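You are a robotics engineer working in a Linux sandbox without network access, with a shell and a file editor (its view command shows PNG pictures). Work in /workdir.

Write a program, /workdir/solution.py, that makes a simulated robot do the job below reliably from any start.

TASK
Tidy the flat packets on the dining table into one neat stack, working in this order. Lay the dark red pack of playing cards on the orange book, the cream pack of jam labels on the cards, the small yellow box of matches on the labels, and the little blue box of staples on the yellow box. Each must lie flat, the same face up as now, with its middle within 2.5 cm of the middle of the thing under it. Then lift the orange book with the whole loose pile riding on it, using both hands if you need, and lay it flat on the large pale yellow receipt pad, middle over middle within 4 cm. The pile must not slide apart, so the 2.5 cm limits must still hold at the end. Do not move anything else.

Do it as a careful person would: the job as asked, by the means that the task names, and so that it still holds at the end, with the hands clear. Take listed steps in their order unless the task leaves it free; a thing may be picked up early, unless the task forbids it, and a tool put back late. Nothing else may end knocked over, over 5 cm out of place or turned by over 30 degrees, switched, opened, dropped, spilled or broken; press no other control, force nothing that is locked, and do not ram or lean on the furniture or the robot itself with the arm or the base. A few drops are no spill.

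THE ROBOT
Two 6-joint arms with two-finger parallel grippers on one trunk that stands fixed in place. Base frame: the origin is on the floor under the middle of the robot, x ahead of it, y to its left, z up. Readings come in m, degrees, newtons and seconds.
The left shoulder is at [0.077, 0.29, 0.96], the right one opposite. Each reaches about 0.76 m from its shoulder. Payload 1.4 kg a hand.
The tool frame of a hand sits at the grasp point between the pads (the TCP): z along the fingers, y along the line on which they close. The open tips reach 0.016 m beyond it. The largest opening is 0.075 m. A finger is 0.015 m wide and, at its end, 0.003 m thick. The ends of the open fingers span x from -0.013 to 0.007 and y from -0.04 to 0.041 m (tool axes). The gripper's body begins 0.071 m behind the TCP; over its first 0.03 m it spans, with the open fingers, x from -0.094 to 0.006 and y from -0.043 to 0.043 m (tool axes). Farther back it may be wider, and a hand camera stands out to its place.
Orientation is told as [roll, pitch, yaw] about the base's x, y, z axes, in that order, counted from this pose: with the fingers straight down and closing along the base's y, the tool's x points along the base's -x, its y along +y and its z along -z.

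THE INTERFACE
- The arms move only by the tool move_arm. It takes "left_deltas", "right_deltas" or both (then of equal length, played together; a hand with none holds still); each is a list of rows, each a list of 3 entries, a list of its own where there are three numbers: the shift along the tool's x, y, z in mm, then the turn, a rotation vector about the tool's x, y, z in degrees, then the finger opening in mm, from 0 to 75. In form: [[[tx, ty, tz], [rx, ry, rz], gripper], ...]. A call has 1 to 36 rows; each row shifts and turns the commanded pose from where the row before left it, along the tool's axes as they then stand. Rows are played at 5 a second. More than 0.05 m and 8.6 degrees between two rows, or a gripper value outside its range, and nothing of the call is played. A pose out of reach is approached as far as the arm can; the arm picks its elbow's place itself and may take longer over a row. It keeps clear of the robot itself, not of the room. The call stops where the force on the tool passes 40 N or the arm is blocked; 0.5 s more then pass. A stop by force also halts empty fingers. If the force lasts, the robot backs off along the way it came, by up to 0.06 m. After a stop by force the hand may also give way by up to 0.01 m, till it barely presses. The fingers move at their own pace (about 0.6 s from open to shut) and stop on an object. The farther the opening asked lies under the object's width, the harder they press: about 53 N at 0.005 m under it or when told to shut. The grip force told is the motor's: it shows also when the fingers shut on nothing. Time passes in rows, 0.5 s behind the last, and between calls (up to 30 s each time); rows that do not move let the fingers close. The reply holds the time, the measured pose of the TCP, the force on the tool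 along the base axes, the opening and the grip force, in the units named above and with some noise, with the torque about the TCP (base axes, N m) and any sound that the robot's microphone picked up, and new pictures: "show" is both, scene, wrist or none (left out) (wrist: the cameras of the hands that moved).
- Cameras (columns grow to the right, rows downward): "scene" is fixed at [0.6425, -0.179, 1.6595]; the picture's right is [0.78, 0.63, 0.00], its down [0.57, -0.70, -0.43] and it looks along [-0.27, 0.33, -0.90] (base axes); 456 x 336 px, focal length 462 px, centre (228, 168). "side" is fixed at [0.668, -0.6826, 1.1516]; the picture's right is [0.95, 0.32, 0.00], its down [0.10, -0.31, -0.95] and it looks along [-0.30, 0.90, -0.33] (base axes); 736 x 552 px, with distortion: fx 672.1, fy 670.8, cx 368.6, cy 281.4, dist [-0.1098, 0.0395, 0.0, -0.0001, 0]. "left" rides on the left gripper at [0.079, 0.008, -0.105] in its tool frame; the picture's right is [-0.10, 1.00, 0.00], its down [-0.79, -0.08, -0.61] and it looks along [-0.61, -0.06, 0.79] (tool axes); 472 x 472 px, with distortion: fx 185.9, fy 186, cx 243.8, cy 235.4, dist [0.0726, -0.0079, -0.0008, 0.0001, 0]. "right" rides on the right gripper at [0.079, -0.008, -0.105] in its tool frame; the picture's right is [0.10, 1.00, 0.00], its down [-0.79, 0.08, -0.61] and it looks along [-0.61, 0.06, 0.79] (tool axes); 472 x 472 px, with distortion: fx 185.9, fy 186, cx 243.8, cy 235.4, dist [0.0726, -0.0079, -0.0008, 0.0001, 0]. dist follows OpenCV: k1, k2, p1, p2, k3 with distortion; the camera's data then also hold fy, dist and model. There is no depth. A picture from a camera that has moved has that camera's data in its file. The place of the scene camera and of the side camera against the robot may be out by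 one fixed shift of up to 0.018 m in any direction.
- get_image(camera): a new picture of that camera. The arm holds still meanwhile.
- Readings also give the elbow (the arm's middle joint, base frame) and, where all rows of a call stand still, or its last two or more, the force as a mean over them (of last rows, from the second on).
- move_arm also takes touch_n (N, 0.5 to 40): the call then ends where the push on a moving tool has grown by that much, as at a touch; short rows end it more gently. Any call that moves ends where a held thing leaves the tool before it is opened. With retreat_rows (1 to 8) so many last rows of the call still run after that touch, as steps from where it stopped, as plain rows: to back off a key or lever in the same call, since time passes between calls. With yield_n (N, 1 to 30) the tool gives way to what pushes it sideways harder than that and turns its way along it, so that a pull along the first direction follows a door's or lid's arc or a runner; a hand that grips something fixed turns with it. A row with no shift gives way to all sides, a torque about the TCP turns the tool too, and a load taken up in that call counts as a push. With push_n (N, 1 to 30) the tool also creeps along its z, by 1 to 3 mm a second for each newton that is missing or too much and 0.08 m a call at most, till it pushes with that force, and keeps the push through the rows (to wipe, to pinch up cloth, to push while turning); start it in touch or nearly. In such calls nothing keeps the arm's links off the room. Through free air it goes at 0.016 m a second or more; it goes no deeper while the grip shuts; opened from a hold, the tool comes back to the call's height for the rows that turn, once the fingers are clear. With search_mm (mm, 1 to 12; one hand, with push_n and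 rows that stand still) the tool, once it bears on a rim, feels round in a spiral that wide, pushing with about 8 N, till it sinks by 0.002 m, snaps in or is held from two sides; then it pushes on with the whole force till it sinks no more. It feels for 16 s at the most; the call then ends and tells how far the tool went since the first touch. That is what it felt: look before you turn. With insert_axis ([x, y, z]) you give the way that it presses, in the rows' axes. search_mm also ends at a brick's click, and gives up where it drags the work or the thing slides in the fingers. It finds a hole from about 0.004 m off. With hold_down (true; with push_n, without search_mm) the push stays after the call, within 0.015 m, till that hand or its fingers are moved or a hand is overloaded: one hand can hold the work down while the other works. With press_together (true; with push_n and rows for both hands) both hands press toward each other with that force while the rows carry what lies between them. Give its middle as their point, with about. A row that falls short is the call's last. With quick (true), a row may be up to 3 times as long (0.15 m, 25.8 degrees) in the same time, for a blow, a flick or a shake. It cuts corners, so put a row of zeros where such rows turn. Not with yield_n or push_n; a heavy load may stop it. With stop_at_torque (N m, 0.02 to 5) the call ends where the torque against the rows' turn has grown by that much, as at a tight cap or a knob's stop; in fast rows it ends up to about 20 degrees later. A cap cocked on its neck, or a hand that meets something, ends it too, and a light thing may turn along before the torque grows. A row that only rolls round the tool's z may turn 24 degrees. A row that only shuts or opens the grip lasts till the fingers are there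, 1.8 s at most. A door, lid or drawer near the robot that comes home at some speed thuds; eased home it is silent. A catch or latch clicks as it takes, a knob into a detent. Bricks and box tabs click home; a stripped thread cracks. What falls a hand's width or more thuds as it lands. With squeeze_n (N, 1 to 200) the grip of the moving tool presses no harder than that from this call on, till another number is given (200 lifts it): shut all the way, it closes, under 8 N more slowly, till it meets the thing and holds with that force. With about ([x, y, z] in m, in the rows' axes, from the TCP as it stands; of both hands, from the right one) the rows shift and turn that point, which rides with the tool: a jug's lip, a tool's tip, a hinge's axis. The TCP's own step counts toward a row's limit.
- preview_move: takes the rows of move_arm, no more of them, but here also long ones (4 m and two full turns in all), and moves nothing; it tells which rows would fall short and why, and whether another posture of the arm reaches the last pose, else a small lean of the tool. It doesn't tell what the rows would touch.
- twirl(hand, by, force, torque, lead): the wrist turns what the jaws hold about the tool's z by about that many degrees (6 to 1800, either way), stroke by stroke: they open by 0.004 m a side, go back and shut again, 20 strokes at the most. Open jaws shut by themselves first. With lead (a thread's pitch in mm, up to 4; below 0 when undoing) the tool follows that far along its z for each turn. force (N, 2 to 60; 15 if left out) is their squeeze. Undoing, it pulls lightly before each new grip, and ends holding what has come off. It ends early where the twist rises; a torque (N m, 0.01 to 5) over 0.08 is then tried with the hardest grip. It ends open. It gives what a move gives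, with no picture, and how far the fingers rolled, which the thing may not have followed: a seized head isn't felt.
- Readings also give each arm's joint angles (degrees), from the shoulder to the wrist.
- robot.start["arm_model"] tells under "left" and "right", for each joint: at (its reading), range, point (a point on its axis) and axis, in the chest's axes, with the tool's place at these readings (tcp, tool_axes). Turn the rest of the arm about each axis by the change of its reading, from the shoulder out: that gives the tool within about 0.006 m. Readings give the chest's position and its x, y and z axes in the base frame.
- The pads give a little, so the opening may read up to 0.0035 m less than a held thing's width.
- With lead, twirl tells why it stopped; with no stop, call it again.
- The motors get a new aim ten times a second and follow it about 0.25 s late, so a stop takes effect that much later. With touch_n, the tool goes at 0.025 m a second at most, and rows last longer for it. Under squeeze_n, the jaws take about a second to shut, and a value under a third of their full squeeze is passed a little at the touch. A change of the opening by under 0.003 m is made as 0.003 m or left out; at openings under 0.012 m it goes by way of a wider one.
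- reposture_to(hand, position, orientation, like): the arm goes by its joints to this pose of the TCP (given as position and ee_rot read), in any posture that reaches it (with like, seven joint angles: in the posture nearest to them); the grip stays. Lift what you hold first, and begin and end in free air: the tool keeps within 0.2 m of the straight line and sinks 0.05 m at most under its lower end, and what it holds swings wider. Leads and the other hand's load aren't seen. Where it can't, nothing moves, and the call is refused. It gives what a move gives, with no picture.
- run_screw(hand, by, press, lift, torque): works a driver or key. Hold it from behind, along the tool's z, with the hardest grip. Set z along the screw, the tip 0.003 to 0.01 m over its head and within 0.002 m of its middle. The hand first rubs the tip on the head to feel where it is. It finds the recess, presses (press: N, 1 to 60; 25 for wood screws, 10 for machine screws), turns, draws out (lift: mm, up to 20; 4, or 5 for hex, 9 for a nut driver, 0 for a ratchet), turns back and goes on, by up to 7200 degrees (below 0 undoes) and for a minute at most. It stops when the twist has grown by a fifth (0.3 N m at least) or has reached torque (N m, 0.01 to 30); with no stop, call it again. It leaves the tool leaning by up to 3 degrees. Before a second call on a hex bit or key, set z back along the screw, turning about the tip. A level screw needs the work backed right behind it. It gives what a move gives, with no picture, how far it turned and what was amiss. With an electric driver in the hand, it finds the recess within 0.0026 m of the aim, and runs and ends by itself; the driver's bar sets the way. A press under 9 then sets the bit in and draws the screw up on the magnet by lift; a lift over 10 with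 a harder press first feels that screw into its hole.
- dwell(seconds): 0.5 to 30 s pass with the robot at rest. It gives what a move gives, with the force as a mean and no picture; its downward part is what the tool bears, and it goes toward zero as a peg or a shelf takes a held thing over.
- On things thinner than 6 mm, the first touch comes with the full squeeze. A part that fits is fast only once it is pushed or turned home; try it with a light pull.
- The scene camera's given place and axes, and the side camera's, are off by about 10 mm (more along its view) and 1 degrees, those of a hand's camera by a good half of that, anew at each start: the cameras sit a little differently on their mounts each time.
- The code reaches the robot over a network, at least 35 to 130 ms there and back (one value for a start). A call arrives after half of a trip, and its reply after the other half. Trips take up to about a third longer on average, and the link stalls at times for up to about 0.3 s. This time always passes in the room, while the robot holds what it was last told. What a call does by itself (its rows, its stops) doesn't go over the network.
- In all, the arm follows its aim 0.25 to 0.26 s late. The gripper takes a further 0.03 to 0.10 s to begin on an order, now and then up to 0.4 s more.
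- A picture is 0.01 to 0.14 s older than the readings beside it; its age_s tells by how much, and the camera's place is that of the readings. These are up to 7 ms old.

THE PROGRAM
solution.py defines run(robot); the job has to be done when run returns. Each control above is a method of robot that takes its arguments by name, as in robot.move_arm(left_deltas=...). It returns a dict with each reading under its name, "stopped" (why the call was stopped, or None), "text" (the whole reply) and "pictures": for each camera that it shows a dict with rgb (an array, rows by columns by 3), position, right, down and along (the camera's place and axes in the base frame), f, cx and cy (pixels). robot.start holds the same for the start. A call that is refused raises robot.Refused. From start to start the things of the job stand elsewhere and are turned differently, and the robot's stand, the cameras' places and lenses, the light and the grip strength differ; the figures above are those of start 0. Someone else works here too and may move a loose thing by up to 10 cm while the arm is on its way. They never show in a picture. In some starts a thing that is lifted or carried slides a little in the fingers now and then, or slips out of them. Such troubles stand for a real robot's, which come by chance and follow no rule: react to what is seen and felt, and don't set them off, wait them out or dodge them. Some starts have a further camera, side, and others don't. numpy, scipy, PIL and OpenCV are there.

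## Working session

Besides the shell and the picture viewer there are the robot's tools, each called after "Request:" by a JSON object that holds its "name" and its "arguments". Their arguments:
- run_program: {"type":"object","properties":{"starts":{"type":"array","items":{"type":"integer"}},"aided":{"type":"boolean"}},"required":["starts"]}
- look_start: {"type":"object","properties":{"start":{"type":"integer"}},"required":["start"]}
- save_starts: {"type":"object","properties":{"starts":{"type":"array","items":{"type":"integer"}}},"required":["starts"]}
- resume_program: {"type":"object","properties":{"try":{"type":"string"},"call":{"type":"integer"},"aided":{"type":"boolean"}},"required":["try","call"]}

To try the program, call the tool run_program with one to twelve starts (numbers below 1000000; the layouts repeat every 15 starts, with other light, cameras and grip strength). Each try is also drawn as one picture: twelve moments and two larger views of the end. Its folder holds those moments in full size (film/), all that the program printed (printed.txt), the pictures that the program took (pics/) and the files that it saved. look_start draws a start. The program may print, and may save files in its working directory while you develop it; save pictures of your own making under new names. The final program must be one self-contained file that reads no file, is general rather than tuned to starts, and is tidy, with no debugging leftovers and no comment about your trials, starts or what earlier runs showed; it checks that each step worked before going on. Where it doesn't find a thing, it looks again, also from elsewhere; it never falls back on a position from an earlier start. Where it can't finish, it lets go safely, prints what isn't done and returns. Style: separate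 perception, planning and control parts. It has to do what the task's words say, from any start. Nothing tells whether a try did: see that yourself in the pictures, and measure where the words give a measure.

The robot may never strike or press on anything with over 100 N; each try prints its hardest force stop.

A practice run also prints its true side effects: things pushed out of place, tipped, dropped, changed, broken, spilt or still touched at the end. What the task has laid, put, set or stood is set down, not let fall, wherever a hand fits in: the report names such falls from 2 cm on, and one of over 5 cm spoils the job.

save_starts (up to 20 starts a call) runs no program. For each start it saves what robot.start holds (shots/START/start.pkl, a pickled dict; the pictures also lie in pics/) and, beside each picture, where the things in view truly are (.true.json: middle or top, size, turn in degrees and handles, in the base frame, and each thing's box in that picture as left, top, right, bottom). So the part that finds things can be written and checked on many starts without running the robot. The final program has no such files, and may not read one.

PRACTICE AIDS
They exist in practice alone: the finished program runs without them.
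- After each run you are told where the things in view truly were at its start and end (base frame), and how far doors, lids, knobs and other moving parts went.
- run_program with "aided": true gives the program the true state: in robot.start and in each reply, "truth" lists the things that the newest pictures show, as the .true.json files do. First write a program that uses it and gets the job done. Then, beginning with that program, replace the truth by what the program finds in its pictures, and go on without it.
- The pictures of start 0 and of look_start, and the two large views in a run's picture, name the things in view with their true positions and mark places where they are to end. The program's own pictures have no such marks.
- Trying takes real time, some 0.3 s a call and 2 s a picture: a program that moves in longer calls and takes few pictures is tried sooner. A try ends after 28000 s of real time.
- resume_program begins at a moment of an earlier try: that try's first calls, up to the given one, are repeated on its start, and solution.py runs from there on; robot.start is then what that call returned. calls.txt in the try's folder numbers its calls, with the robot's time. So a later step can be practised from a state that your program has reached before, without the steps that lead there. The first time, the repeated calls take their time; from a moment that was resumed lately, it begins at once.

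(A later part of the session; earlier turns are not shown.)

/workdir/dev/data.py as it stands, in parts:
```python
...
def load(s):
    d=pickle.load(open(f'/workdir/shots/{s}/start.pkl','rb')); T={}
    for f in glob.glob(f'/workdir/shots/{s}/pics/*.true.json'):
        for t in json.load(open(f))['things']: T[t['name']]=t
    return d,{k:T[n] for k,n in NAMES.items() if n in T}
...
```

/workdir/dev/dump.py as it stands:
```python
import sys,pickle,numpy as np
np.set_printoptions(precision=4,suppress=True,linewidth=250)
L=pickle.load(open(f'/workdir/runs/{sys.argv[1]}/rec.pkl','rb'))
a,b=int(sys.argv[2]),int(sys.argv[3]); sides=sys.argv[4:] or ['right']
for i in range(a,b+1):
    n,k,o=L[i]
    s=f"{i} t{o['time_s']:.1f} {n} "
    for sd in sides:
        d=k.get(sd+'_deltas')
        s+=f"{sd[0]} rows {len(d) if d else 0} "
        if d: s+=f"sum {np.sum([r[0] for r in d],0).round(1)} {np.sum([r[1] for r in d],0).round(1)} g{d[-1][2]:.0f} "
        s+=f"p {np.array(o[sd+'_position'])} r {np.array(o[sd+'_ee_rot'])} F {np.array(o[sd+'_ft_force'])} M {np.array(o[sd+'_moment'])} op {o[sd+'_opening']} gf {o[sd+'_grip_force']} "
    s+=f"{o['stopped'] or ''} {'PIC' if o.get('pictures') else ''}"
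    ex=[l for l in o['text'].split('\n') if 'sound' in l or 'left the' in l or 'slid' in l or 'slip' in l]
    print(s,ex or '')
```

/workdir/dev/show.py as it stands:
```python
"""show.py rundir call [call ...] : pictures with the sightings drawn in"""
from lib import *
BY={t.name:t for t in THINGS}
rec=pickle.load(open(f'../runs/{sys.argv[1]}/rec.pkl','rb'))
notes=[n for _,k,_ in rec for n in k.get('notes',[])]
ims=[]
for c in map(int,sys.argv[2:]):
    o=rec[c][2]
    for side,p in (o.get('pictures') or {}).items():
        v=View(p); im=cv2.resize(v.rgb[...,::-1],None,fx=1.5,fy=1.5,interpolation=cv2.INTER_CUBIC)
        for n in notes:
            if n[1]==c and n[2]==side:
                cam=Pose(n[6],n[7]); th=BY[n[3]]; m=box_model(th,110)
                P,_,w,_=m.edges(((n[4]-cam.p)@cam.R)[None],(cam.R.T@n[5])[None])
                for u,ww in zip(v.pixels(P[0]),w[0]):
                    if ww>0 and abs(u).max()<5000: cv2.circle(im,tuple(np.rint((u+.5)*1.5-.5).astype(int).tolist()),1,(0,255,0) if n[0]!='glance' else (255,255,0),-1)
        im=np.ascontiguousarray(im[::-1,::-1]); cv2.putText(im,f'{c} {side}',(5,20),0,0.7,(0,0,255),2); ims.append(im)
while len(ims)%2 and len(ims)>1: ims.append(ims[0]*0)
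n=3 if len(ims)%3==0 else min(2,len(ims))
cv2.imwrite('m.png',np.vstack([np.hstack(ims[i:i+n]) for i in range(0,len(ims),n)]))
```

```bash
cd /workdir/runs && cut -c1-420 013_start55/log.txt | head -90
```

```text
[18] merits book 1.89 pad 2.01 cream 1.67 binder 1.80 lower 1.62 laptop 1.94 cards 1.76 labels 2.01 matches 1.19 staples 1.84
[36] merits book 1.93 pad 2.06 cream 1.70 binder 1.73 lower 1.54 laptop 1.89 cards 1.83 labels 2.09 matches 1.37 staples 1.88
[36] scene book [ 0.572 -0.088  0.808] -0 [2 2]; pad [0.645 0.132 0.829] -90 [5 2]; cream [0.64  0.131 0.803] 0 [0 1]; binder [0.639 0.154 0.766] 0 ; lower [ 0.568 -0.056  0.77 ] 0 [-2  4]; laptop [ 0.626 -0.499  0.765] -3 ; cards [0.425 0.311 0.758] -90 [3 2]; labels [ 0.481 -0.242  0.754] 7 [5 1]; matches [0.351 0.154 0.76 ] 87 [-2  6]; staples [ 0.423 -0.072  0.758] 68 [6 1];
[37] pick pack of playing cards left lean 44.0 width 0.06
[42]   sight l cards q 1.88 seen 1.00 [0.42  0.311 0.754] yaw -90 tilt 0.0 err [-1.8  2.  -3.6] truetilt 0
[42]   gauge [ 5.346 -0.033  3.619]
[45]   sight l cards q 1.53 seen 1.00 [0.425 0.313 0.758] yaw -90 tilt 0.0 err [3.1 3.7 0.5] truetilt 0
[45]   gauge [ 0.405 -1.71  -0.456]
[56] lay pack of playing cards on orange book [ 0.572 -0.088  0.834] 164.944
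[60]   held l cards q 1.80 seen 0.66 [ 0.574 -0.079  0.885] yaw 165 tilt 1.8 err [10.5 -1.9  2.9] truetilt 2
[60]   in hand [-0.041 -0.125 -1.73 ] 0.5072 0.0597
[60]   sight l book q 2.16 seen 0.53 [ 0.577 -0.091  0.811] yaw 0 tilt 0.0 err [ 6.6 -1.4  2.9] truetilt 90
[60]   gauge [-5.022  3.434 -2.873]
[62]   held l cards q 1.82 seen 0.65 [ 0.572 -0.088  0.851] yaw 165 tilt 0.9 err [5.6 0.6 0.5] truetilt 1
[62]   in hand [-0.55   0.291  0.214] 0.4272 0.0597
[74]   sight l book q 2.25 seen 0.70 [ 0.573 -0.088  0.808] yaw -0 tilt 0.0 err [3.3 2.2 0.2] truetilt 90
[74]   gauge [-1.674 -0.165 -0.159]
[74]   sight l cards q 2.33 seen 1.00 [ 0.571 -0.089  0.833] yaw 165 tilt 0.0 err [ 4.5  1.  -0.8] truetilt 0
[76] pick pack of jam labels right lean 30.0 width 0.06
[80]   sight r labels q 2.26 seen 1.00 [ 0.476 -0.24   0.753] yaw 8 tilt 0.0 err [ 0.4  2.9 -1.5] truetilt 0
[80]   gauge [ 4.843 -1.84   1.474]
[83]   sight r labels q 1.11 seen 0.96 [ 0.438 -0.229  0.769] yaw 0 tilt 0.0 err [-105.4   29.2   15.4] truetilt 0
[83] Setback: the pack of jam labels is not where it was.
[103] merits book 2.12 pad 2.22 cream 1.88 binder 2.00 lower 1.60 laptop 2.17 cards 2.11 matches 1.83 staples 2.02 labels 1.89
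[103] scene book [ 0.571 -0.087  0.808] -0 [1 3]; pad [0.645 0.133 0.829] -90 [5 3]; cream [0.64  0.132 0.803] 0 [0 2]; binder [0.64  0.155 0.766] 0 ; lower [ 0.568 -0.056  0.77 ] 0 [-2  4]; laptop [ 0.622 -0.495  0.765] -3 ; labels [ 0.552 -0.259  0.754] 6 [ 9 -1]; matches [0.356 0.15  0.76 ] 87 [3 2]; staples [ 0.423 -0.073  0.758] 67 [6 0]; cards [ 0.577 -0.093  0.834] 165 [10 -3];
[103] pick pack of jam labels right lean 30.0 width 0.06
[107]   sight r labels q 2.30 seen 1.00 [ 0.544 -0.254  0.753] yaw 6 tilt 0.0 err [ 1.2  3.7 -0.9] truetilt 0
[107]   gauge [ 8.132 -4.857  0.945]
[110]   sight r labels q 2.25 seen 1.00 [ 0.552 -0.258  0.753] yaw 6 tilt 0.0 err [ 9.3  0.2 -0.7] truetilt 0
[110]   gauge [ 0.024 -1.363  0.674]
[122] lay pack of jam labels on pack of playing cards [ 0.577 -0.093  0.846] -14.8738
[124]   held r labels q 1.99 seen 0.75 [ 0.578 -0.096  0.902] yaw -14 tilt 1.4 err [10.2 -0.9 -0.7] truetilt 1
[124]   in hand [ 0.079  0.079 -0.361] 0.3073 0.0589
[124]   sight r cards q 2.22 seen 0.76 [ 0.575 -0.092  0.834] yaw 165 tilt 0.0 err [ 8.4 -2.   0. ] truetilt 0
[124]   gauge [ 1.727 -1.27  -0.008]
[127]   held r labels q 2.15 seen 0.75 [ 0.577 -0.093  0.86 ] yaw -15 tilt 0.8 err [12.  -2.   1.2] truetilt 1
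[127]   in hand [-0.217 -0.001  0.213] 0.1373 0.0589
[140]   sight r book q 1.99 seen 0.67 [ 0.581 -0.093  0.809] yaw -0 tilt 0.0 err [11.5 -3.2  0.8] truetilt 90
[140]   gauge [-10.517   5.816  -0.829]
[140]   sight r labels q 2.19 seen 1.00 [ 0.562 -0.085  0.848] yaw -15 tilt 0.0 err [-3.4  3.2  1.7] truetilt 0
[140] pick pack of jam labels right lean 30.0 width 0.06
[144]   sight r labels q 2.31 seen 1.00 [ 0.56  -0.083  0.848] yaw -15 tilt 0.0 err [-4.6  4.5  2.4] truetilt 0
[144]   gauge [ 1.216 -1.318 -2.43 ]
[149]   sight r labels q 2.11 seen 1.00 [ 0.563 -0.085  0.845] yaw -15 tilt 0.0 err [-2.1  2.9 -0.9] truetilt 0
[149]   gauge [-1.275  0.3    0.939]
[161] lay pack of jam labels on pack of playing cards [ 0.577 -0.093  0.846] -14.7286
[163]   held r labels q 1.97 seen 0.73 [ 0.578 -0.095  0.906] yaw -15 tilt 0.1 err [ 3.9 -0.8 -1.1] truetilt 0
[163]   in hand [ 5.807 -1.472 -0.667] 0.1406 0.0595
[163]   sight r cards q 0.31 seen 0.98 [ 0.569 -0.105  0.835] yaw 165 tilt 0.0 err [ -7.1  -9.8 -59.7] truetilt 0
[163] Setback: the pack of playing cards is not where it was.
[163] lay pack of jam labels on None [ 0.505 -0.245  0.754] 0.0
[165]   held r labels q 1.93 seen 0.78 [ 0.499 -0.246  0.832] yaw -0 tilt 0.4 err [ 3.6 -0.6 -1. ] truetilt 1
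[165]   in hand [-1.859  0.083  0.026] 1.0641 0.0595
[168]   held r labels q 2.10 seen 0.78 [ 0.506 -0.245  0.768] yaw -0 tilt 0.8 err [ 3.9 -0.3 -1.8] truetilt 0
[168]   in hand [ 0.396 -0.114 -0.301] 0.0912 0.0595
[173] Setback: the right hand met something 12 mm early.
[175] lay pack of jam labels on None [ 0.43  -0.285  0.754] 0.0
[177]   held r labels q 2.03 seen 0.73 [ 0.426 -0.285  0.835] yaw 0 tilt 2.3 err [ 5.7 -1.6 -1.4] truetilt 2
[177]   in hand [ 1.806 -0.014  0.203] 0.8524 0.0595
[180]   held r labels q 1.93 seen 0.73 [ 0.429 -0.285  0.77 ] yaw 0 tilt 0.4 err [ 5.7 -2.3 -2. ] truetilt 0
[180]   in hand [-0.228  0.026  0.116] 0.1248 0.0595
[186] Setback: the right hand met something 12 mm early.
[188] lay pack of jam labels on None [ 0.37  -0.345  0.754] 75.0
[190]   held r labels q 1.85 seen 0.73 [ 0.366 -0.344  0.84 ] yaw 74 tilt 2.2 err [ 2.8  1.  -1.1] truetilt 2
[190]   in hand [0.172 0.151 0.274] 1.9361 0.0595
[193]   held r labels q 2.11 seen 0.73 [ 0.367 -0.342  0.769] yaw 75 tilt 0.4 err [ 0.6  3.  -0.8] truetilt 0
[193]   in hand [-0.226  0.091  0.395] 0.7933 0.0595
[212]   sight r labels q 2.39 seen 1.00 [ 0.375 -0.346  0.768] yaw 77 tilt 0.0 err [ 1.9  1.5 -1.6] truetilt 0
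[230] merits book 2.14 pad 2.21 cream 1.86 binder 1.98 lower 1.62 laptop 2.12 cards 0.85 matches 1.76 staples 2.03 labels 2.08
[248] merits book 2.14 pad 2.26 cream 1.93 binder 1.95 lower 1.67 laptop 2.10 cards 0.94 matches 1.76 staples 2.08 labels 2.14
[248] scene book [ 0.571 -0.088  0.808] -0 [1 2]; pad [0.644 0.132 0.829] -90 [4 2]; cream [0.641 0.132 0.803] 0 [1 2]; binder [0.639 0.154 0.766] 0 ; lower [ 0.566 -0.056  0.77 ] -1 [-4  4]; laptop [ 0.626 -0.498  0.765] -3 ; matches [0.356 0.149 0.76 ] 87 [3 1]; staples [ 0.422 -0.073  0.758] 67 [5 0]; labels [ 0.378 -0.349  0.754] 77 [ 5 -1];
[248] Setback: cannot find the pack of playing cards.
[266] merits book 2.13 pad 2.22 cream 1.85 binder 1.97 lower 1.88 laptop 2.13 cards 0.74 matches 1.71 staples 2.02 labels 2.07
[284] merits book 2.16 pad 2.27 cream 1.92 binder 1.94 lower 1.73 laptop 2.12 cards 0.77 matches 1.72 staples 2.07 labels 2.15
[284] scene book [ 0.571 -0.088  0.808] -0 [1 2]; pad [0.644 0.133 0.829] -90 [4 3]; cream [0.64  0.132 0.803] -0 [0 2]; binder [0.639 0.154 0.766] 0 ; lower [ 0.569 -0.056  0.77 ] 0 [-1  4]; laptop [ 0.625 -0.497  0.765] -3 ; matches [0.356 0.149 0.76 ] 87 [3 1]; staples [ 0.423 -0.073  0.758] 68 [6 0]; labels [ 0.378 -0.349  0.754] 77 [ 5 -1];
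[284] Setback: cannot find the pack of playing cards.
[302] merits book 2.13 pad 2.20 cream 1.84 binder 1.96 lower 1.86 laptop 2.13 cards 0.71 matches 1.69 staples 2.01 labels 2.08
[320] merits book 2.15 pad 2.26 cream 1.90 binder 1.98 lower 1.68 laptop 2.10 cards 0.75 matches 1.72 staples 2.08 labels 2.14
[320] scene book [ 0.571 -0.088  0.808] -0 [1 2]; pad [0.645 0.133 0.829] -90 [5 3]; cream [0.641 0.132 0.803] 0 [1 2]; binder [0.639 0.156 0.766] 0 ; lower [ 0.569 -0.057  0.77 ] 0 [-1  3]; laptop [ 0.625 -0.497  0.765] -3 ; matches [0.356 0.149 0.76 ] 87 [3 1]; staples [ 0.423 -0.073  0.758] 67 [6 0]; labels [ 0.379 -0.349  0.754] 77 [ 6 -1];
[320] Setback: cannot find the pack of playing cards.
[338] merits book 2.13 pad 2.20 cream 1.85 binder 1.98 lower 1.75 laptop 2.13 cards 0.76 matches 1.80 staples 2.03 labels 2.06
[356] merits book 2.15 pad 2.25 cream 1.91 binder 1.99 lower 1.75 laptop 2.08 cards 0.92 matches 1.77 staples 2.08 labels 2.11
[356] scene book [ 0.572 -0.088  0.808] -0 [2 2]; pad [0.645 0.132 0.829] -90 [5 2]; cream [0.641 0.132 0.803] -0 [1 2]; binder [0.639 0.156 0.766] 0 ; lower [ 0.569 -0.057  0.77 ] 0 [-1  3]; laptop [ 0.625 -0.499  0.765] -3 ; matches [0.356 0.149 0.76 ] 87 [3 1]; staples [ 0.423 -0.073  0.758] 67 [6 0]; labels [ 0.378 -0.35   0.754] 77 [ 5 -2];
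[356] Setback: cannot find the pack of playing cards.
[374] merits book 2.15 pad 2.20 cream 1.83 binder 2.00 lower 1.87 laptop 2.11 cards 0.84 matches 1.76 staples 2.03 labels 2.07
[392] merits book 2.16 pad 2.26 cream 1.88 binder 2.00 lower 1.76 laptop 2.09 cards 0.82 matches 1.75 staples 2.07 labels 2.14
[392] scene book [ 0.572 -0.088  0.808] -0 [2 2]; pad [0.644 0.132 0.829] -90 [4 2]; cream [0.64  0.131 0.803] -0 [0 1]; binder [0.638 0.155 0.766] 0 ; lower [ 0.567 -0.057  0.77 ] 0 [-3  3]; laptop [ 0.626 -0.501  0.765] -3 ; matches [0.356 0.149 0.76 ] 87 [3 1]; staples [ 0.423 -0.073  0.758] 67 [6 0]; labels [ 0.378 -0.349  0.754] 77 [ 5 -1];
[392] Setback: cannot find the pack of playing cards.
```

```bash
cd /workdir/runs && cut -c1-420 013_start14/log.txt | head -70
```

```text
[18] merits book 2.13 pad 1.99 cream 1.96 binder 1.73 lower 1.64 laptop 1.78 cards 1.67 labels 2.06 matches 1.93 staples 1.44
[36] merits book 2.17 pad 2.03 cream 1.96 binder 1.78 lower 1.59 laptop 1.81 cards 1.73 labels 2.06 matches 2.00 staples 1.50
[36] scene book [ 0.571 -0.139  0.808] 0 [1 1]; pad [0.645 0.081 0.829] -90 [5 1]; cream [0.64  0.081 0.803] 0 [0 1]; binder [0.638 0.105 0.766] 0 ; lower [ 0.568 -0.109  0.77 ] -0 [-2  1]; laptop [ 0.621 -0.551  0.765] -3 ; cards [0.419 0.239 0.758] -90 [4 2]; labels [ 0.368 -0.296  0.754] -85 [ 5 -3]; matches [0.412 0.03  0.76 ] -10 [5 2]; staples [ 0.372 -0.146  0.758] -81 [5 0];
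[37] pick pack of playing cards left lean 0.0 width 0.06
[41]   sight l cards q 1.96 seen 1.00 [0.415 0.236 0.753] yaw -90 tilt 0.0 err [ 0.5 -1.4 -4.7] truetilt 0
[41]   gauge [3.489 3.399 4.662]
[41]   glance l matches q 1.74 seen 1.00 [0.411 0.029 0.762] yaw -11 tilt 0.0 err [3.8 1.2 2.2] truetilt 0
[44]   sight l cards q 1.90 seen 1.00 [0.418 0.238 0.758] yaw -90 tilt 0.0 err [ 3.   0.6 -0. ] truetilt 0
[44]   gauge [0.948 1.378 0.013]
[55] lay pack of playing cards on None [0.395 0.164 0.758] 60.0
[58]   held l cards q 2.09 seen 0.76 [0.393 0.162 0.84 ] yaw 59 tilt 1.7 err [3.7 5.1 0.9] truetilt 1
[58]   in hand [0.41  0.226 0.797] 0.785 0.0597
[61]   held l cards q 1.96 seen 0.76 [0.394 0.163 0.774] yaw 59 tilt 0.3 err [ 3.7  4.2 -0.5] truetilt 0
[61]   in hand [-0.216 -0.222  0.419] 0.2631 0.0597
[74]   sight l cards q 1.84 seen 1.00 [0.395 0.165 0.758] yaw 60 tilt 0.0 err [ 4.2  3.8 -0.3] truetilt 0
[75] pick pack of playing cards right lean 25.0 width 0.06
[79]   sight r cards q 2.08 seen 1.00 [0.399 0.165 0.759] yaw 60 tilt 0.0 err [7.5 4.3 1.2] truetilt 0
[79]   gauge [-3.319 -0.466 -1.185]
[82]   sight r cards q 1.81 seen 1.00 [0.395 0.165 0.759] yaw 60 tilt 0.0 err [4.2 4.3 1.1] truetilt 0
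[82]   gauge [ 0.025 -0.548 -1.117]
[93] lay pack of playing cards on orange book [ 0.571 -0.139  0.834] 0.0744
[95]   held r cards q 1.89 seen 0.76 [ 0.57  -0.138  0.88 ] yaw 0 tilt 1.7 err [ 4.2 -2.1 -1.4] truetilt 1
[95]   in hand [ 0.031 -0.049  0.61 ] 0.2903 0.0597
[95]   sight r book q 2.11 seen 0.42 [ 0.566 -0.141  0.81 ] yaw -0 tilt 0.0 err [-3.6 -0.5  2.5] truetilt 90
[95]   gauge [ 4.533  1.35  -2.463]
[97]   held r cards q 1.97 seen 0.76 [ 0.569 -0.139  0.85 ] yaw -0 tilt 0.9 err [ 8.7 -0.4 -4.3] truetilt 1
[97]   in hand [ 0.115 -0.083 -0.146] 0.2026 0.0597
[112]   sight r book q 2.28 seen 0.67 [ 0.567 -0.137  0.81 ] yaw 0 tilt 0.0 err [-2.9  2.7  2.2] truetilt 90
[112]   gauge [ 3.816 -1.936 -2.201]
[112]   sight r cards q 2.14 seen 1.00 [ 0.574 -0.141  0.827] yaw -0 tilt 0.0 err [13.  -1.4 -7.5] truetilt 0
[112] pick pack of jam labels right lean 25.0 width 0.06
[116]   sight r labels q 2.25 seen 1.00 [ 0.368 -0.298  0.748] yaw -85 tilt 0.0 err [ 5.3 -5.  -5.9] truetilt 0
[116]   gauge [0.118 2.207 5.895]
[119]   sight r labels q 2.14 seen 1.00 [ 0.367 -0.297  0.753] yaw -85 tilt 0.0 err [ 4.3 -4.  -1.1] truetilt 0
[119]   gauge [1.125 1.245 1.093]
[132] Setback: the fingers did not close on the pack of jam labels.
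[153] merits book 2.25 pad 2.19 cream 2.04 binder 1.99 lower 1.88 laptop 2.00 cards 1.98 matches 2.11 staples 1.51 labels 1.82
[153] scene book [ 0.575 -0.14   0.808] 0 [5 0]; pad [0.647 0.081 0.829] -90 [7 1]; cream [0.642 0.082 0.803] 0 [2 2]; binder [0.64  0.107 0.766] 0 ; lower [ 0.578 -0.109  0.77 ] -0 [8 1]; laptop [ 0.625 -0.548  0.765] -4 ; labels [ 0.373 -0.297  0.754] -85 [10 -4]; matches [0.416 0.03  0.76 ] -11 [9 2]; staples [ 0.377 -0.147  0.758] -81 [10 -1]; cards [ 0.576 -0.145  0.834] -0 [15 -5];
[153] pick pack of jam labels right lean 25.0 width 0.06
[157]   sight r labels q 2.22 seen 1.00 [ 0.369 -0.298  0.748] yaw -85 tilt 0.0 err [ 5.6 -5.  -6.4] truetilt 0
[157]   gauge [4.791 0.916 6.391]
[160]   sight r labels q 2.19 seen 1.00 [ 0.371 -0.297  0.753] yaw -85 tilt 0.0 err [ 8.5 -4.3 -0.9] truetilt 0
[160]   gauge [1.903 0.216 0.868]
[176] Setback: the fingers did not close on the pack of jam labels.
[197] merits book 2.27 pad 2.21 cream 2.05 binder 1.91 lower 1.87 laptop 1.97 cards 2.02 matches 2.12 staples 1.43 labels 1.55
[216] merits book 2.31 pad 2.21 cream 2.10 binder 1.88 lower 1.82 laptop 1.98 cards 2.12 matches 2.19 staples 1.61 labels 1.54
[216] scene book [ 0.576 -0.14   0.808] 0 [6 0]; pad [0.647 0.082 0.829] -90 [7 2]; cream [0.644 0.083 0.803] -1 [4 3]; binder [0.645 0.111 0.766] 0 ; lower [ 0.576 -0.11   0.77 ] 0 [6 0]; laptop [ 0.627 -0.553  0.765] -3 ; labels [ 0.374 -0.298  0.754] -85 [11 -5]; matches [0.416 0.03  0.76 ] -10 [9 2]; staples [ 0.377 -0.147  0.758] -81 [10 -1]; cards [ 0.574 -0.141  0.834] -0 [13 -1];
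[216] pick pack of jam labels right lean 25.0 width 0.06
[220]   sight r labels q 2.23 seen 1.00 [ 0.366 -0.298  0.748] yaw -85 tilt 0.0 err [ 3.5 -4.7 -6. ] truetilt 0
[220]   gauge [ 7.092 -0.648  6.002]
[223]   sight r labels q 2.18 seen 1.00 [ 0.372 -0.298  0.753] yaw -85 tilt 0.0 err [ 8.8 -5.3 -1.3] truetilt 0
[223]   gauge [ 1.804 -0.017  1.27 ]
[236] Setback: the fingers did not close on the pack of jam labels.
[257] merits book 2.25 pad 2.17 cream 2.01 binder 1.98 lower 1.86 laptop 1.97 cards 2.06 matches 2.12 staples 1.47 labels 1.40
[275] merits book 2.31 pad 2.23 cream 2.09 binder 1.91 lower 1.80 laptop 1.95 cards 2.13 matches 2.20 staples 1.63 labels 1.41
[275] scene book [ 0.576 -0.14   0.808] 0 [6 0]; pad [0.647 0.082 0.829] -90 [7 2]; cream [0.643 0.083 0.803] -0 [3 3]; binder [0.644 0.112 0.766] -0 ; lower [ 0.576 -0.109  0.77 ] 0 [6 1]; laptop [ 0.627 -0.553  0.765] -3 ; labels [ 0.364 -0.287  0.754] 1 [1 6]; matches [0.416 0.03  0.76 ] -11 [9 2]; staples [ 0.376 -0.147  0.758] -81 [ 9 -1]; cards [ 0.574 -0.142  0.834] -0 [13 -2];
[275] pick pack of jam labels right lean 25.0 width 0.06
[279]   sight r labels q 1.07 seen 1.00 [ 0.358 -0.288  0.753] yaw 4 tilt 0.0 err [-4.9  4.8 -1.4] truetilt 0
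[279] Setback: the pack of jam labels is not where it was.
[297] merits book 2.25 pad 2.22 cream 2.02 binder 1.95 lower 1.81 laptop 1.98 cards 2.02 matches 2.18 staples 1.48 labels 1.41
[315] merits book 2.31 pad 2.20 cream 2.06 binder 1.89 lower 1.91 laptop 1.92 cards 2.10 matches 2.24 staples 1.60 labels 1.40
[315] scene book [ 0.577 -0.14   0.808] 0 [7 0]; pad [0.647 0.083 0.829] -90 [7 3]; cream [0.643 0.083 0.803] 0 [3 3]; binder [0.644 0.114 0.766] -0 ; lower [ 0.579 -0.108  0.77 ] -0 [9 2]; laptop [ 0.629 -0.553  0.765] -3 ; labels [ 0.293 -0.357  0.754] 88 [-70 -64]; matches [0.415 0.03  0.76 ] -10 [8 2]; staples [ 0.377 -0.147  0.758] -81 [10 -1]; cards [ 0.575 -0.141  0.834] -0 [14 -1];
[315] pick pack of jam labels right lean 25.0 width 0.06
[319]   sight r labels q 1.01 seen 1.00 [ 0.285 -0.351  0.76 ] yaw 90 tilt 0.0 err [-77.7 -57.7   5.5] truetilt 0
[319] Setback: the pack of jam labels is not where it was.
[337] merits book 2.25 pad 2.19 cream 2.16 binder 1.90 lower 1.70 laptop 1.96 cards 2.03 matches 2.11 staples 1.60 labels 1.52
[337] scene book [ 0.575 -0.139  0.808] 0 [5 1]; pad [0.651 0.085 0.829] -90 [11  5]; cream [0.644 0.082 0.803] 1 [4 2]; binder [0.642 0.109 0.766] 0 ; lower [ 0.58  -0.109  0.77 ] -0 [10  1]; laptop [ 0.628 -0.547  0.765] -3 ; labels [ 0.281 -0.348  0.754] -2 [-82 -55]; matches [0.416 0.03  0.76 ] -11 [9 2]; staples [ 0.375 -0.148  0.758] -81 [ 8 -2]; cards [ 0.575 -0.144  0.834] -0 [14 -4];
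[337] pick pack of jam labels right lean 25.0 width 0.06
[341]   sight r labels q 0.58 seen 1.00 [ 0.288 -0.364  0.751] yaw 0 tilt 0.0 err [-74.8 -70.7  -2.6] truetilt 0
[341] Setback: the pack of jam labels is not where it was.
```

```bash
cd /workdir/dev && python3 dump.py 013_start14 116 134 | cut -c1-230; python3 dump.py 013_start14 160 177 | cut -c1-230;  python3 dump.py 013_start14 223 237 | cut -c1-230; python3 - <<'E'
import pickle,numpy as np
L=pickle.load(open('/workdir/runs/013_start14/rec.pkl','rb'))
for i in (119,125,130): print(L[i][2]['right_joint angles'])
E
python3 show.py 013_start14 116 119 279 319
```

```text
116 t261.0 move_arm r rows 1 sum [0. 0. 0.] [0. 0. 0.] g75 p [ 0.356  -0.2847  0.856 ] r [ -1.6 -23.3 -81.6] F [ 1.6  1.1 -0.8] M [0.06 0.03 0.05] op 0.0747 gf 0.1  PIC 
117 t262.8 move_arm r rows 5 sum [11.6  3.3 32.6] [-0.  0.  0.] g75 p [ 0.3611 -0.2866  0.8261] r [ -0.5 -23.3 -82.5] F [-0.3 -0.5  2.3] M [ 0.06  0.03 -0.03] op 0.0747 gf 0.0   
118 t264.4 move_arm r rows 5 sum [13.5  0.5 37. ] [ 0.5 -0.5 -0.3] g75 p [ 0.3607 -0.2889  0.7864] r [ -1.1 -24.1 -82.2] F [-3.1 -0.3  2.5] M [ 0.1   0.06 -0.03] op 0.0747 gf 0.1   
119 t265.2 move_arm r rows 1 sum [0. 0. 0.] [0. 0. 0.] g75 p [ 0.3605 -0.2892  0.7863] r [ -1.1 -24.1 -82.2] F [-0.3 -0.1  2.6] M [0.04 0.03 0.  ] op 0.0747 gf 0.0  PIC 
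120 t266.2 move_arm r rows 1 sum [1.6 0.1 5.1] [-0.  0. -0.] g75 p [ 0.3612 -0.2897  0.7809] r [ -1.1 -24.1 -82.3] F [-0.2  0.4  2.1] M [ 0.06  0.04 -0.01] op 0.0747 gf 0.0   
121 t267.0 move_arm r rows 1 sum [ 1.6 -0.1  3.6] [ 0.  0. -0.] g75 p [ 0.3609 -0.2893  0.7771] r [ -1.2 -24.1 -82.2] F [0.3 0.6 2. ] M [0.04 0.06 0.  ] op 0.0747 gf 0.1   
122 t267.8 move_arm r rows 1 sum [ 1.5 -0.   3.7] [ 0.  0. -0.] g75 p [ 0.3613 -0.2895  0.7735] r [ -1.1 -24.1 -82.2] F [0.5 0.2 1.4] M [0.08 0.07 0.01] op 0.0747 gf 0.1   
123 t268.6 move_arm r rows 1 sum [ 1.5 -0.2  3.7] [-0.  0. -0.] g75 p [ 0.3603 -0.2897  0.7691] r [ -1.1 -24.1 -82.2] F [0.4 0.2 1.8] M [0.08 0.03 0.  ] op 0.0747 gf 0.3   
124 t269.4 move_arm r rows 1 sum [1.  0.  2.3] [ 0.  0. -0.] g75 p [ 0.3609 -0.29    0.7672] r [ -1.1 -24.1 -82.3] F [-1.5  0.3  2.6] M [ 0.07  0.02 -0.02] op 0.0747 gf 0.1   
125 t270.2 move_arm r rows 1 sum [1.  0.  2.3] [ 0. -0. -0.] g75 p [ 0.3611 -0.2897  0.7655] r [ -1.1 -24.1 -82.2] F [0.7 0.  2.6] M [ 0.07 -0.03  0.01] op 0.0747 gf 0.0   
126 t271.0 move_arm r rows 1 sum [1.  0.  2.3] [ 0. -0. -0.] g75 p [ 0.3612 -0.29    0.7653] r [ -1.  -24.1 -82.3] F [-1.1  1.3  7.1] M [ 0.08 -0.15  0.  ] op 0.0747 gf 0.1   
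127 t271.8 move_arm r rows 1 sum [ 1.1 -0.1  2.2] [ 0.1 -0.  -0. ] g75 p [ 0.3612 -0.29    0.7651] r [ -1.  -24.1 -82.3] F [-2.   1.2  8.7] M [ 0.12 -0.22 -0.03] op 0.0744 gf 0.0   
128 t272.6 move_arm r rows 1 sum [-2.1  0.1 -4.5] [-0.1  0.   0. ] g75 p [ 0.3612 -0.29    0.7655] r [ -1.  -24.1 -82.3] F [0.3 1.7 4.1] M [ 0.04 -0.26  0.02] op 0.0747 gf 0.1   
129 t278.2 move_arm r rows 1 sum [0. 0. 0.] [0. 0. 0.] g0 p [ 0.3614 -0.29    0.7654] r [ -0.9 -24.1 -82.3] F [-1.1  1.7  3.2] M [ 0.07 -0.55  0.01] op 0.0684 gf 10.6   
130 t279.0 move_arm r rows 1 sum [0. 0. 0.] [0. 0. 0.] g0 p [ 0.3614 -0.29    0.7654] r [ -0.9 -24.1 -82.3] F [-1.2  1.1  3.3] M [ 0.11 -0.59  0.05] op 0.0684 gf 11.1   
131 t279.8 move_arm r rows 1 sum [0. 0. 0.] [0. 0. 0.] g75 p [ 0.3588 -0.2901  0.7661] r [ -1.8 -24.1 -81.9] F [-2.4  0.8  4.3] M [ 0.04 -0.16  0.01] op 0.075 gf 0.1   
132 t280.6 move_arm r rows 1 sum [0. 0. 0.] [0. 0. 0.] g75 p [ 0.3588 -0.2901  0.7661] r [ -1.8 -24.1 -81.9] F [-2.3  0.8  5.2] M [ 0.01 -0.2   0.02] op 0.075 gf 0.1   
133 t282.4 move_arm r rows 6 sum [-17.4   0.2 -38.2] [-0.  0.  0.] g75 p [ 0.3567 -0.2906  0.7995] r [ -2.6 -24.1 -81.6] F [ 0.1  0.2 -1.6] M [ 0.01 -0.06 -0.05] op 0.075 gf 0.0   
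134 t284.4 move_arm r rows 7 sum [-21.    1.3 -46.7] [-0.3 -0.1  0.1] g75 p [ 0.3604 -0.2899  0.8502] r [ -1.9 -24.2 -81.4] F [-1.6 -0.1 -2.6] M [ 0.07 -0.06  0.  ] op 0.075 gf 0.0   
160 t358.1 move_arm r rows 1 sum [0. 0. 0.] [0. 0. 0.] g75 p [ 0.3623 -0.2895  0.7868] r [ -0.8 -24.  -82.2] F [0.5 0.4 0.7] M [0.06 0.07 0.04] op 0.075 gf 0.0  PIC 
161 t359.1 move_arm r rows 1 sum [ 2.9 -1.5  5.1] [ 0.3 -0.1 -0.1] g75 p [ 0.3586 -0.2892  0.7802] r [ -1.7 -24.  -81.7] F [-0.8 -0.4  1.7] M [0.05 0.08 0.05] op 0.075 gf 0.1   
162 t359.9 move_arm r rows 1 sum [-0.6  2.1 -0.7] [-0. -0. -0.] g75 p [ 0.3582 -0.2893  0.7794] r [ -2.  -24.  -81.6] F [-1.9 -0.9  0.9] M [0.06 0.03 0.01] op 0.075 gf 0.1   
163 t360.7 move_arm r rows 1 sum [-0.9  2.4 -1.5] [-0.  0. -0.] g75 p [ 0.3627 -0.2891  0.7816] r [ -1.6 -24.  -81.8] F [-4.8 -0.5  1.6] M [ 0.08 -0.03 -0.02] op 0.075 gf 0.1   
164 t361.5 move_arm r rows 1 sum [ 0.4 -2.   0.4] [-0. -0. -0.] g75 p [ 0.3628 -0.289   0.7815] r [ -1.4 -24.  -81.9] F [ 2.7 -0.2  0.6] M [0.04 0.06 0.01] op 0.075 gf 0.0   
165 t362.3 move_arm r rows 1 sum [ 1.7 -1.6  3.6] [ 0. -0.  0.] g75 p [ 0.3603 -0.2891  0.7786] r [ -1.4 -24.  -81.9] F [0.2 0.1 0.8] M [ 0.    0.07 -0.03] op 0.075 gf 0.1   
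166 t363.1 move_arm r rows 1 sum [1.6 0.1 3.6] [-0.  0.  0.] g75 p [ 0.3606 -0.289   0.7748] r [ -1.5 -24.  -81.8] F [ 0.3 -0.2  1.6] M [0.02 0.05 0.05] op 0.075 gf 0.1   
167 t363.9 move_arm r rows 1 sum [1.6 0.1 3.6] [-0.  0.  0.] g75 p [ 0.3601 -0.2894  0.7714] r [ -1.4 -24.  -81.9] F [ 1.3 -0.1  2.2] M [0.03 0.04 0.  ] op 0.075 gf 0.0   
168 t364.7 move_arm r rows 1 sum [1.1 0.3 2.2] [ 0. -0.  0.] g75 p [ 0.3609 -0.2894  0.7685] r [ -1.5 -24.  -81.9] F [1.4 0.5 0.5] M [-0.01  0.1  -0.05] op 0.075 gf 0.1   
169 t365.5 move_arm r rows 1 sum [1.  0.  2.3] [ 0. -0. -0.] g75 p [ 0.361  -0.2892  0.7663] r [ -1.4 -24.  -81.9] F [ 0.  -0.5  1.6] M [0.02 0.1  0.02] op 0.075 gf 0.1   
170 t366.3 move_arm r rows 1 sum [1.  0.  2.3] [ 0. -0. -0.] g75 p [ 0.361  -0.2894  0.7656] r [ -1.3 -24.  -81.9] F [-1.3 -0.6  4.8] M [ 0.11 -0.09 -0.02] op 0.075 gf 0.0   
171 t367.1 move_arm r rows 1 sum [1.  0.  2.3] [ 0. -0. -0.] g75 p [ 0.3611 -0.2894  0.7654] r [ -1.3 -24.  -81.9] F [-2.7 -0.1  7. ] M [ 0.12 -0.13  0.  ] op 0.075 gf 0.1   
172 t367.9 move_arm r rows 1 sum [-2.  -0.1 -4.5] [-0.  0.  0.] g75 p [ 0.361  -0.2897  0.7658] r [ -1.3 -24.  -82. ] F [0.9 0.7 3.1] M [ 0.06 -0.23  0.  ] op 0.075 gf 0.1   
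173 t373.5 move_arm r rows 1 sum [0. 0. 0.] [0. 0. 0.] g0 p [ 0.3608 -0.2898  0.7657] r [ -1.3 -24.  -82.1] F [-1.4  1.   3.5] M [ 0.1  -0.53  0.04] op 0.0663 gf 10.3   
174 t374.3 move_arm r rows 1 sum [0. 0. 0.] [0. 0. 0.] g0 p [ 0.3607 -0.2898  0.7657] r [ -1.3 -24.  -82.1] F [-0.7  0.3  2.7] M [ 0.1  -0.51  0.04] op 0.0663 gf 10.3   
175 t375.3 move_arm r rows 1 sum [0. 0. 0.] [0. 0. 0.] g75 p [ 0.3569 -0.2899  0.7665] r [ -2.4 -24.  -81.6] F [-1.6 -0.2  3.5] M [ 0.08 -0.28  0.02] op 0.0747 gf 0.1   
176 t376.1 move_arm r rows 1 sum [0. 0. 0.] [0. 0. 0.] g75 p [ 0.3569 -0.2899  0.7665] r [ -2.4 -24.  -81.6] F [-2.1  0.5  4.2] M [ 0.1  -0.31 -0.04] op 0.0747 gf 0.0   
177 t377.9 move_arm r rows 6 sum [-17.1   1.2 -38.1] [-0.  0.  0.] g75 p [ 0.3574 -0.2898  0.801 ] r [ -2.6 -24.  -81.5] F [-0.8 -1.4 -1.3] M [ 0.02 -0.05 -0.03] op 0.075 gf 0.0   
223 t525.8 move_arm r rows 1 sum [0. 0. 0.] [0. 0. 0.] g75 p [ 0.3601 -0.2906  0.7861] r [ -1.3 -23.7 -82.3] F [-0.2 -0.2  1.9] M [0.03 0.06 0.  ] op 0.075 gf 0.1  PIC 
224 t526.8 move_arm r rows 1 sum [3.1 0.6 4.6] [ 0.  -0.1 -0. ] g75 p [ 0.3602 -0.2898  0.7803] r [ -1.3 -23.7 -82.4] F [-0.1 -0.4  2.5] M [0.05 0.05 0.05] op 0.075 gf 0.1   
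225 t527.6 move_arm r rows 1 sum [1.6 0.1 3.6] [ 0.  -0.1 -0.1] g75 p [ 0.3608 -0.2897  0.7773] r [ -1.3 -23.7 -82.4] F [ 2.4 -0.4  1. ] M [0.01 0.06 0.08] op 0.075 gf 0.1   
226 t528.4 move_arm r rows 1 sum [1.6 0.1 3.6] [ 0.  -0.1 -0.1] g75 p [ 0.3606 -0.2901  0.7731] r [ -1.2 -23.9 -82.4] F [-0.3 -1.2  1.4] M [0.04 0.09 0.01] op 0.075 gf 0.0   
227 t529.2 move_arm r rows 1 sum [1.8 0.1 3.5] [ 0. -0. -0.] g75 p [ 0.3601 -0.2904  0.7699] r [ -1.2 -23.9 -82.4] F [0.3 0.  2.7] M [ 0.04  0.05 -0.01] op 0.075 gf 0.1   
228 t530.0 move_arm r rows 1 sum [1.4 0.4 2.1] [ 0. -0. -0.] g75 p [ 0.3605 -0.2901  0.7674] r [ -1.3 -23.9 -82.4] F [ 0.1 -0.3  2.6] M [0.04 0.06 0.03] op 0.075 gf 0.2   
229 t530.8 move_arm r rows 1 sum [1.2 0.1 2.2] [ 0. -0. -0.] g75 p [ 0.3605 -0.2899  0.7656] r [ -1.2 -23.9 -82.4] F [-0.1 -0.6  4.1] M [ 0.07 -0.05  0.05] op 0.075 gf 0.0   
230 t531.6 move_arm r rows 1 sum [1.  0.  2.3] [ 0. -0. -0.] g75 p [ 0.3606 -0.2899  0.7654] r [ -1.2 -23.9 -82.4] F [-1.7 -0.9  5.6] M [ 0.08 -0.18 -0.01] op 0.075 gf 0.0   
231 t532.4 move_arm r rows 1 sum [1.  0.  2.3] [ 0. -0. -0.] g75 p [ 0.3606 -0.2899  0.7653] r [ -1.2 -23.9 -82.4] F [-2.8 -0.6  8.1] M [ 0.11 -0.21  0.02] op 0.0747 gf 0.0   
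232 t533.2 move_arm r rows 1 sum [-2.  -0.  -4.5] [-0.  0.  0.] g75 p [ 0.3606 -0.2899  0.7656] r [ -1.2 -23.9 -82.4] F [-1.7  0.4  5.5] M [ 0.09 -0.24  0.03] op 0.075 gf 0.0   
233 t538.8 move_arm r rows 1 sum [0. 0. 0.] [0. 0. 0.] g0 p [ 0.3614 -0.2902  0.7656] r [ -1.1 -24.  -82.5] F [-4.4 -1.1  4.6] M [ 0.17 -0.63  0.09] op 0.0678 gf 11.3   
234 t539.6 move_arm r rows 1 sum [0. 0. 0.] [0. 0. 0.] g0 p [ 0.3614 -0.2902  0.7656] r [ -1.1 -24.  -82.5] F [-3.3 -1.4  4.8] M [ 0.17 -0.62  0.08] op 0.0678 gf 11.3   
235 t540.6 move_arm r rows 1 sum [0. 0. 0.] [0. 0. 0.] g75 p [ 0.3584 -0.2905  0.766 ] r [ -1.9 -24.1 -82. ] F [-0.8  0.2  4.6] M [ 0.1  -0.13  0.  ] op 0.0747 gf 0.1   
236 t541.4 move_arm r rows 1 sum [0. 0. 0.] [0. 0. 0.] g75 p [ 0.3584 -0.2905  0.766 ] r [ -1.9 -24.1 -82. ] F [-0.9 -0.8  4.7] M [ 0.18 -0.1   0.03] op 0.0747 gf 0.0   
237 t543.2 move_arm r rows 6 sum [-16.8   0.6 -38.2] [-0. -0.  0.] g75 p [ 0.3566 -0.2905  0.7973] r [ -2.7 -24.1 -81.7] F [ 0.9 -0.1 -3.3] M [ 0.04 -0.06  0.02] op 0.0747 gf 0.1   
[7.3, 22.5, 0.0, 124.8, 33.7, 114.1, 90.0]
[7.3, 26.0, 0.0, 125.9, 29.0, 114.1, 89.9]
[7.2, 26.0, 0.0, 126.0, 28.8, 114.1, 89.9]
```

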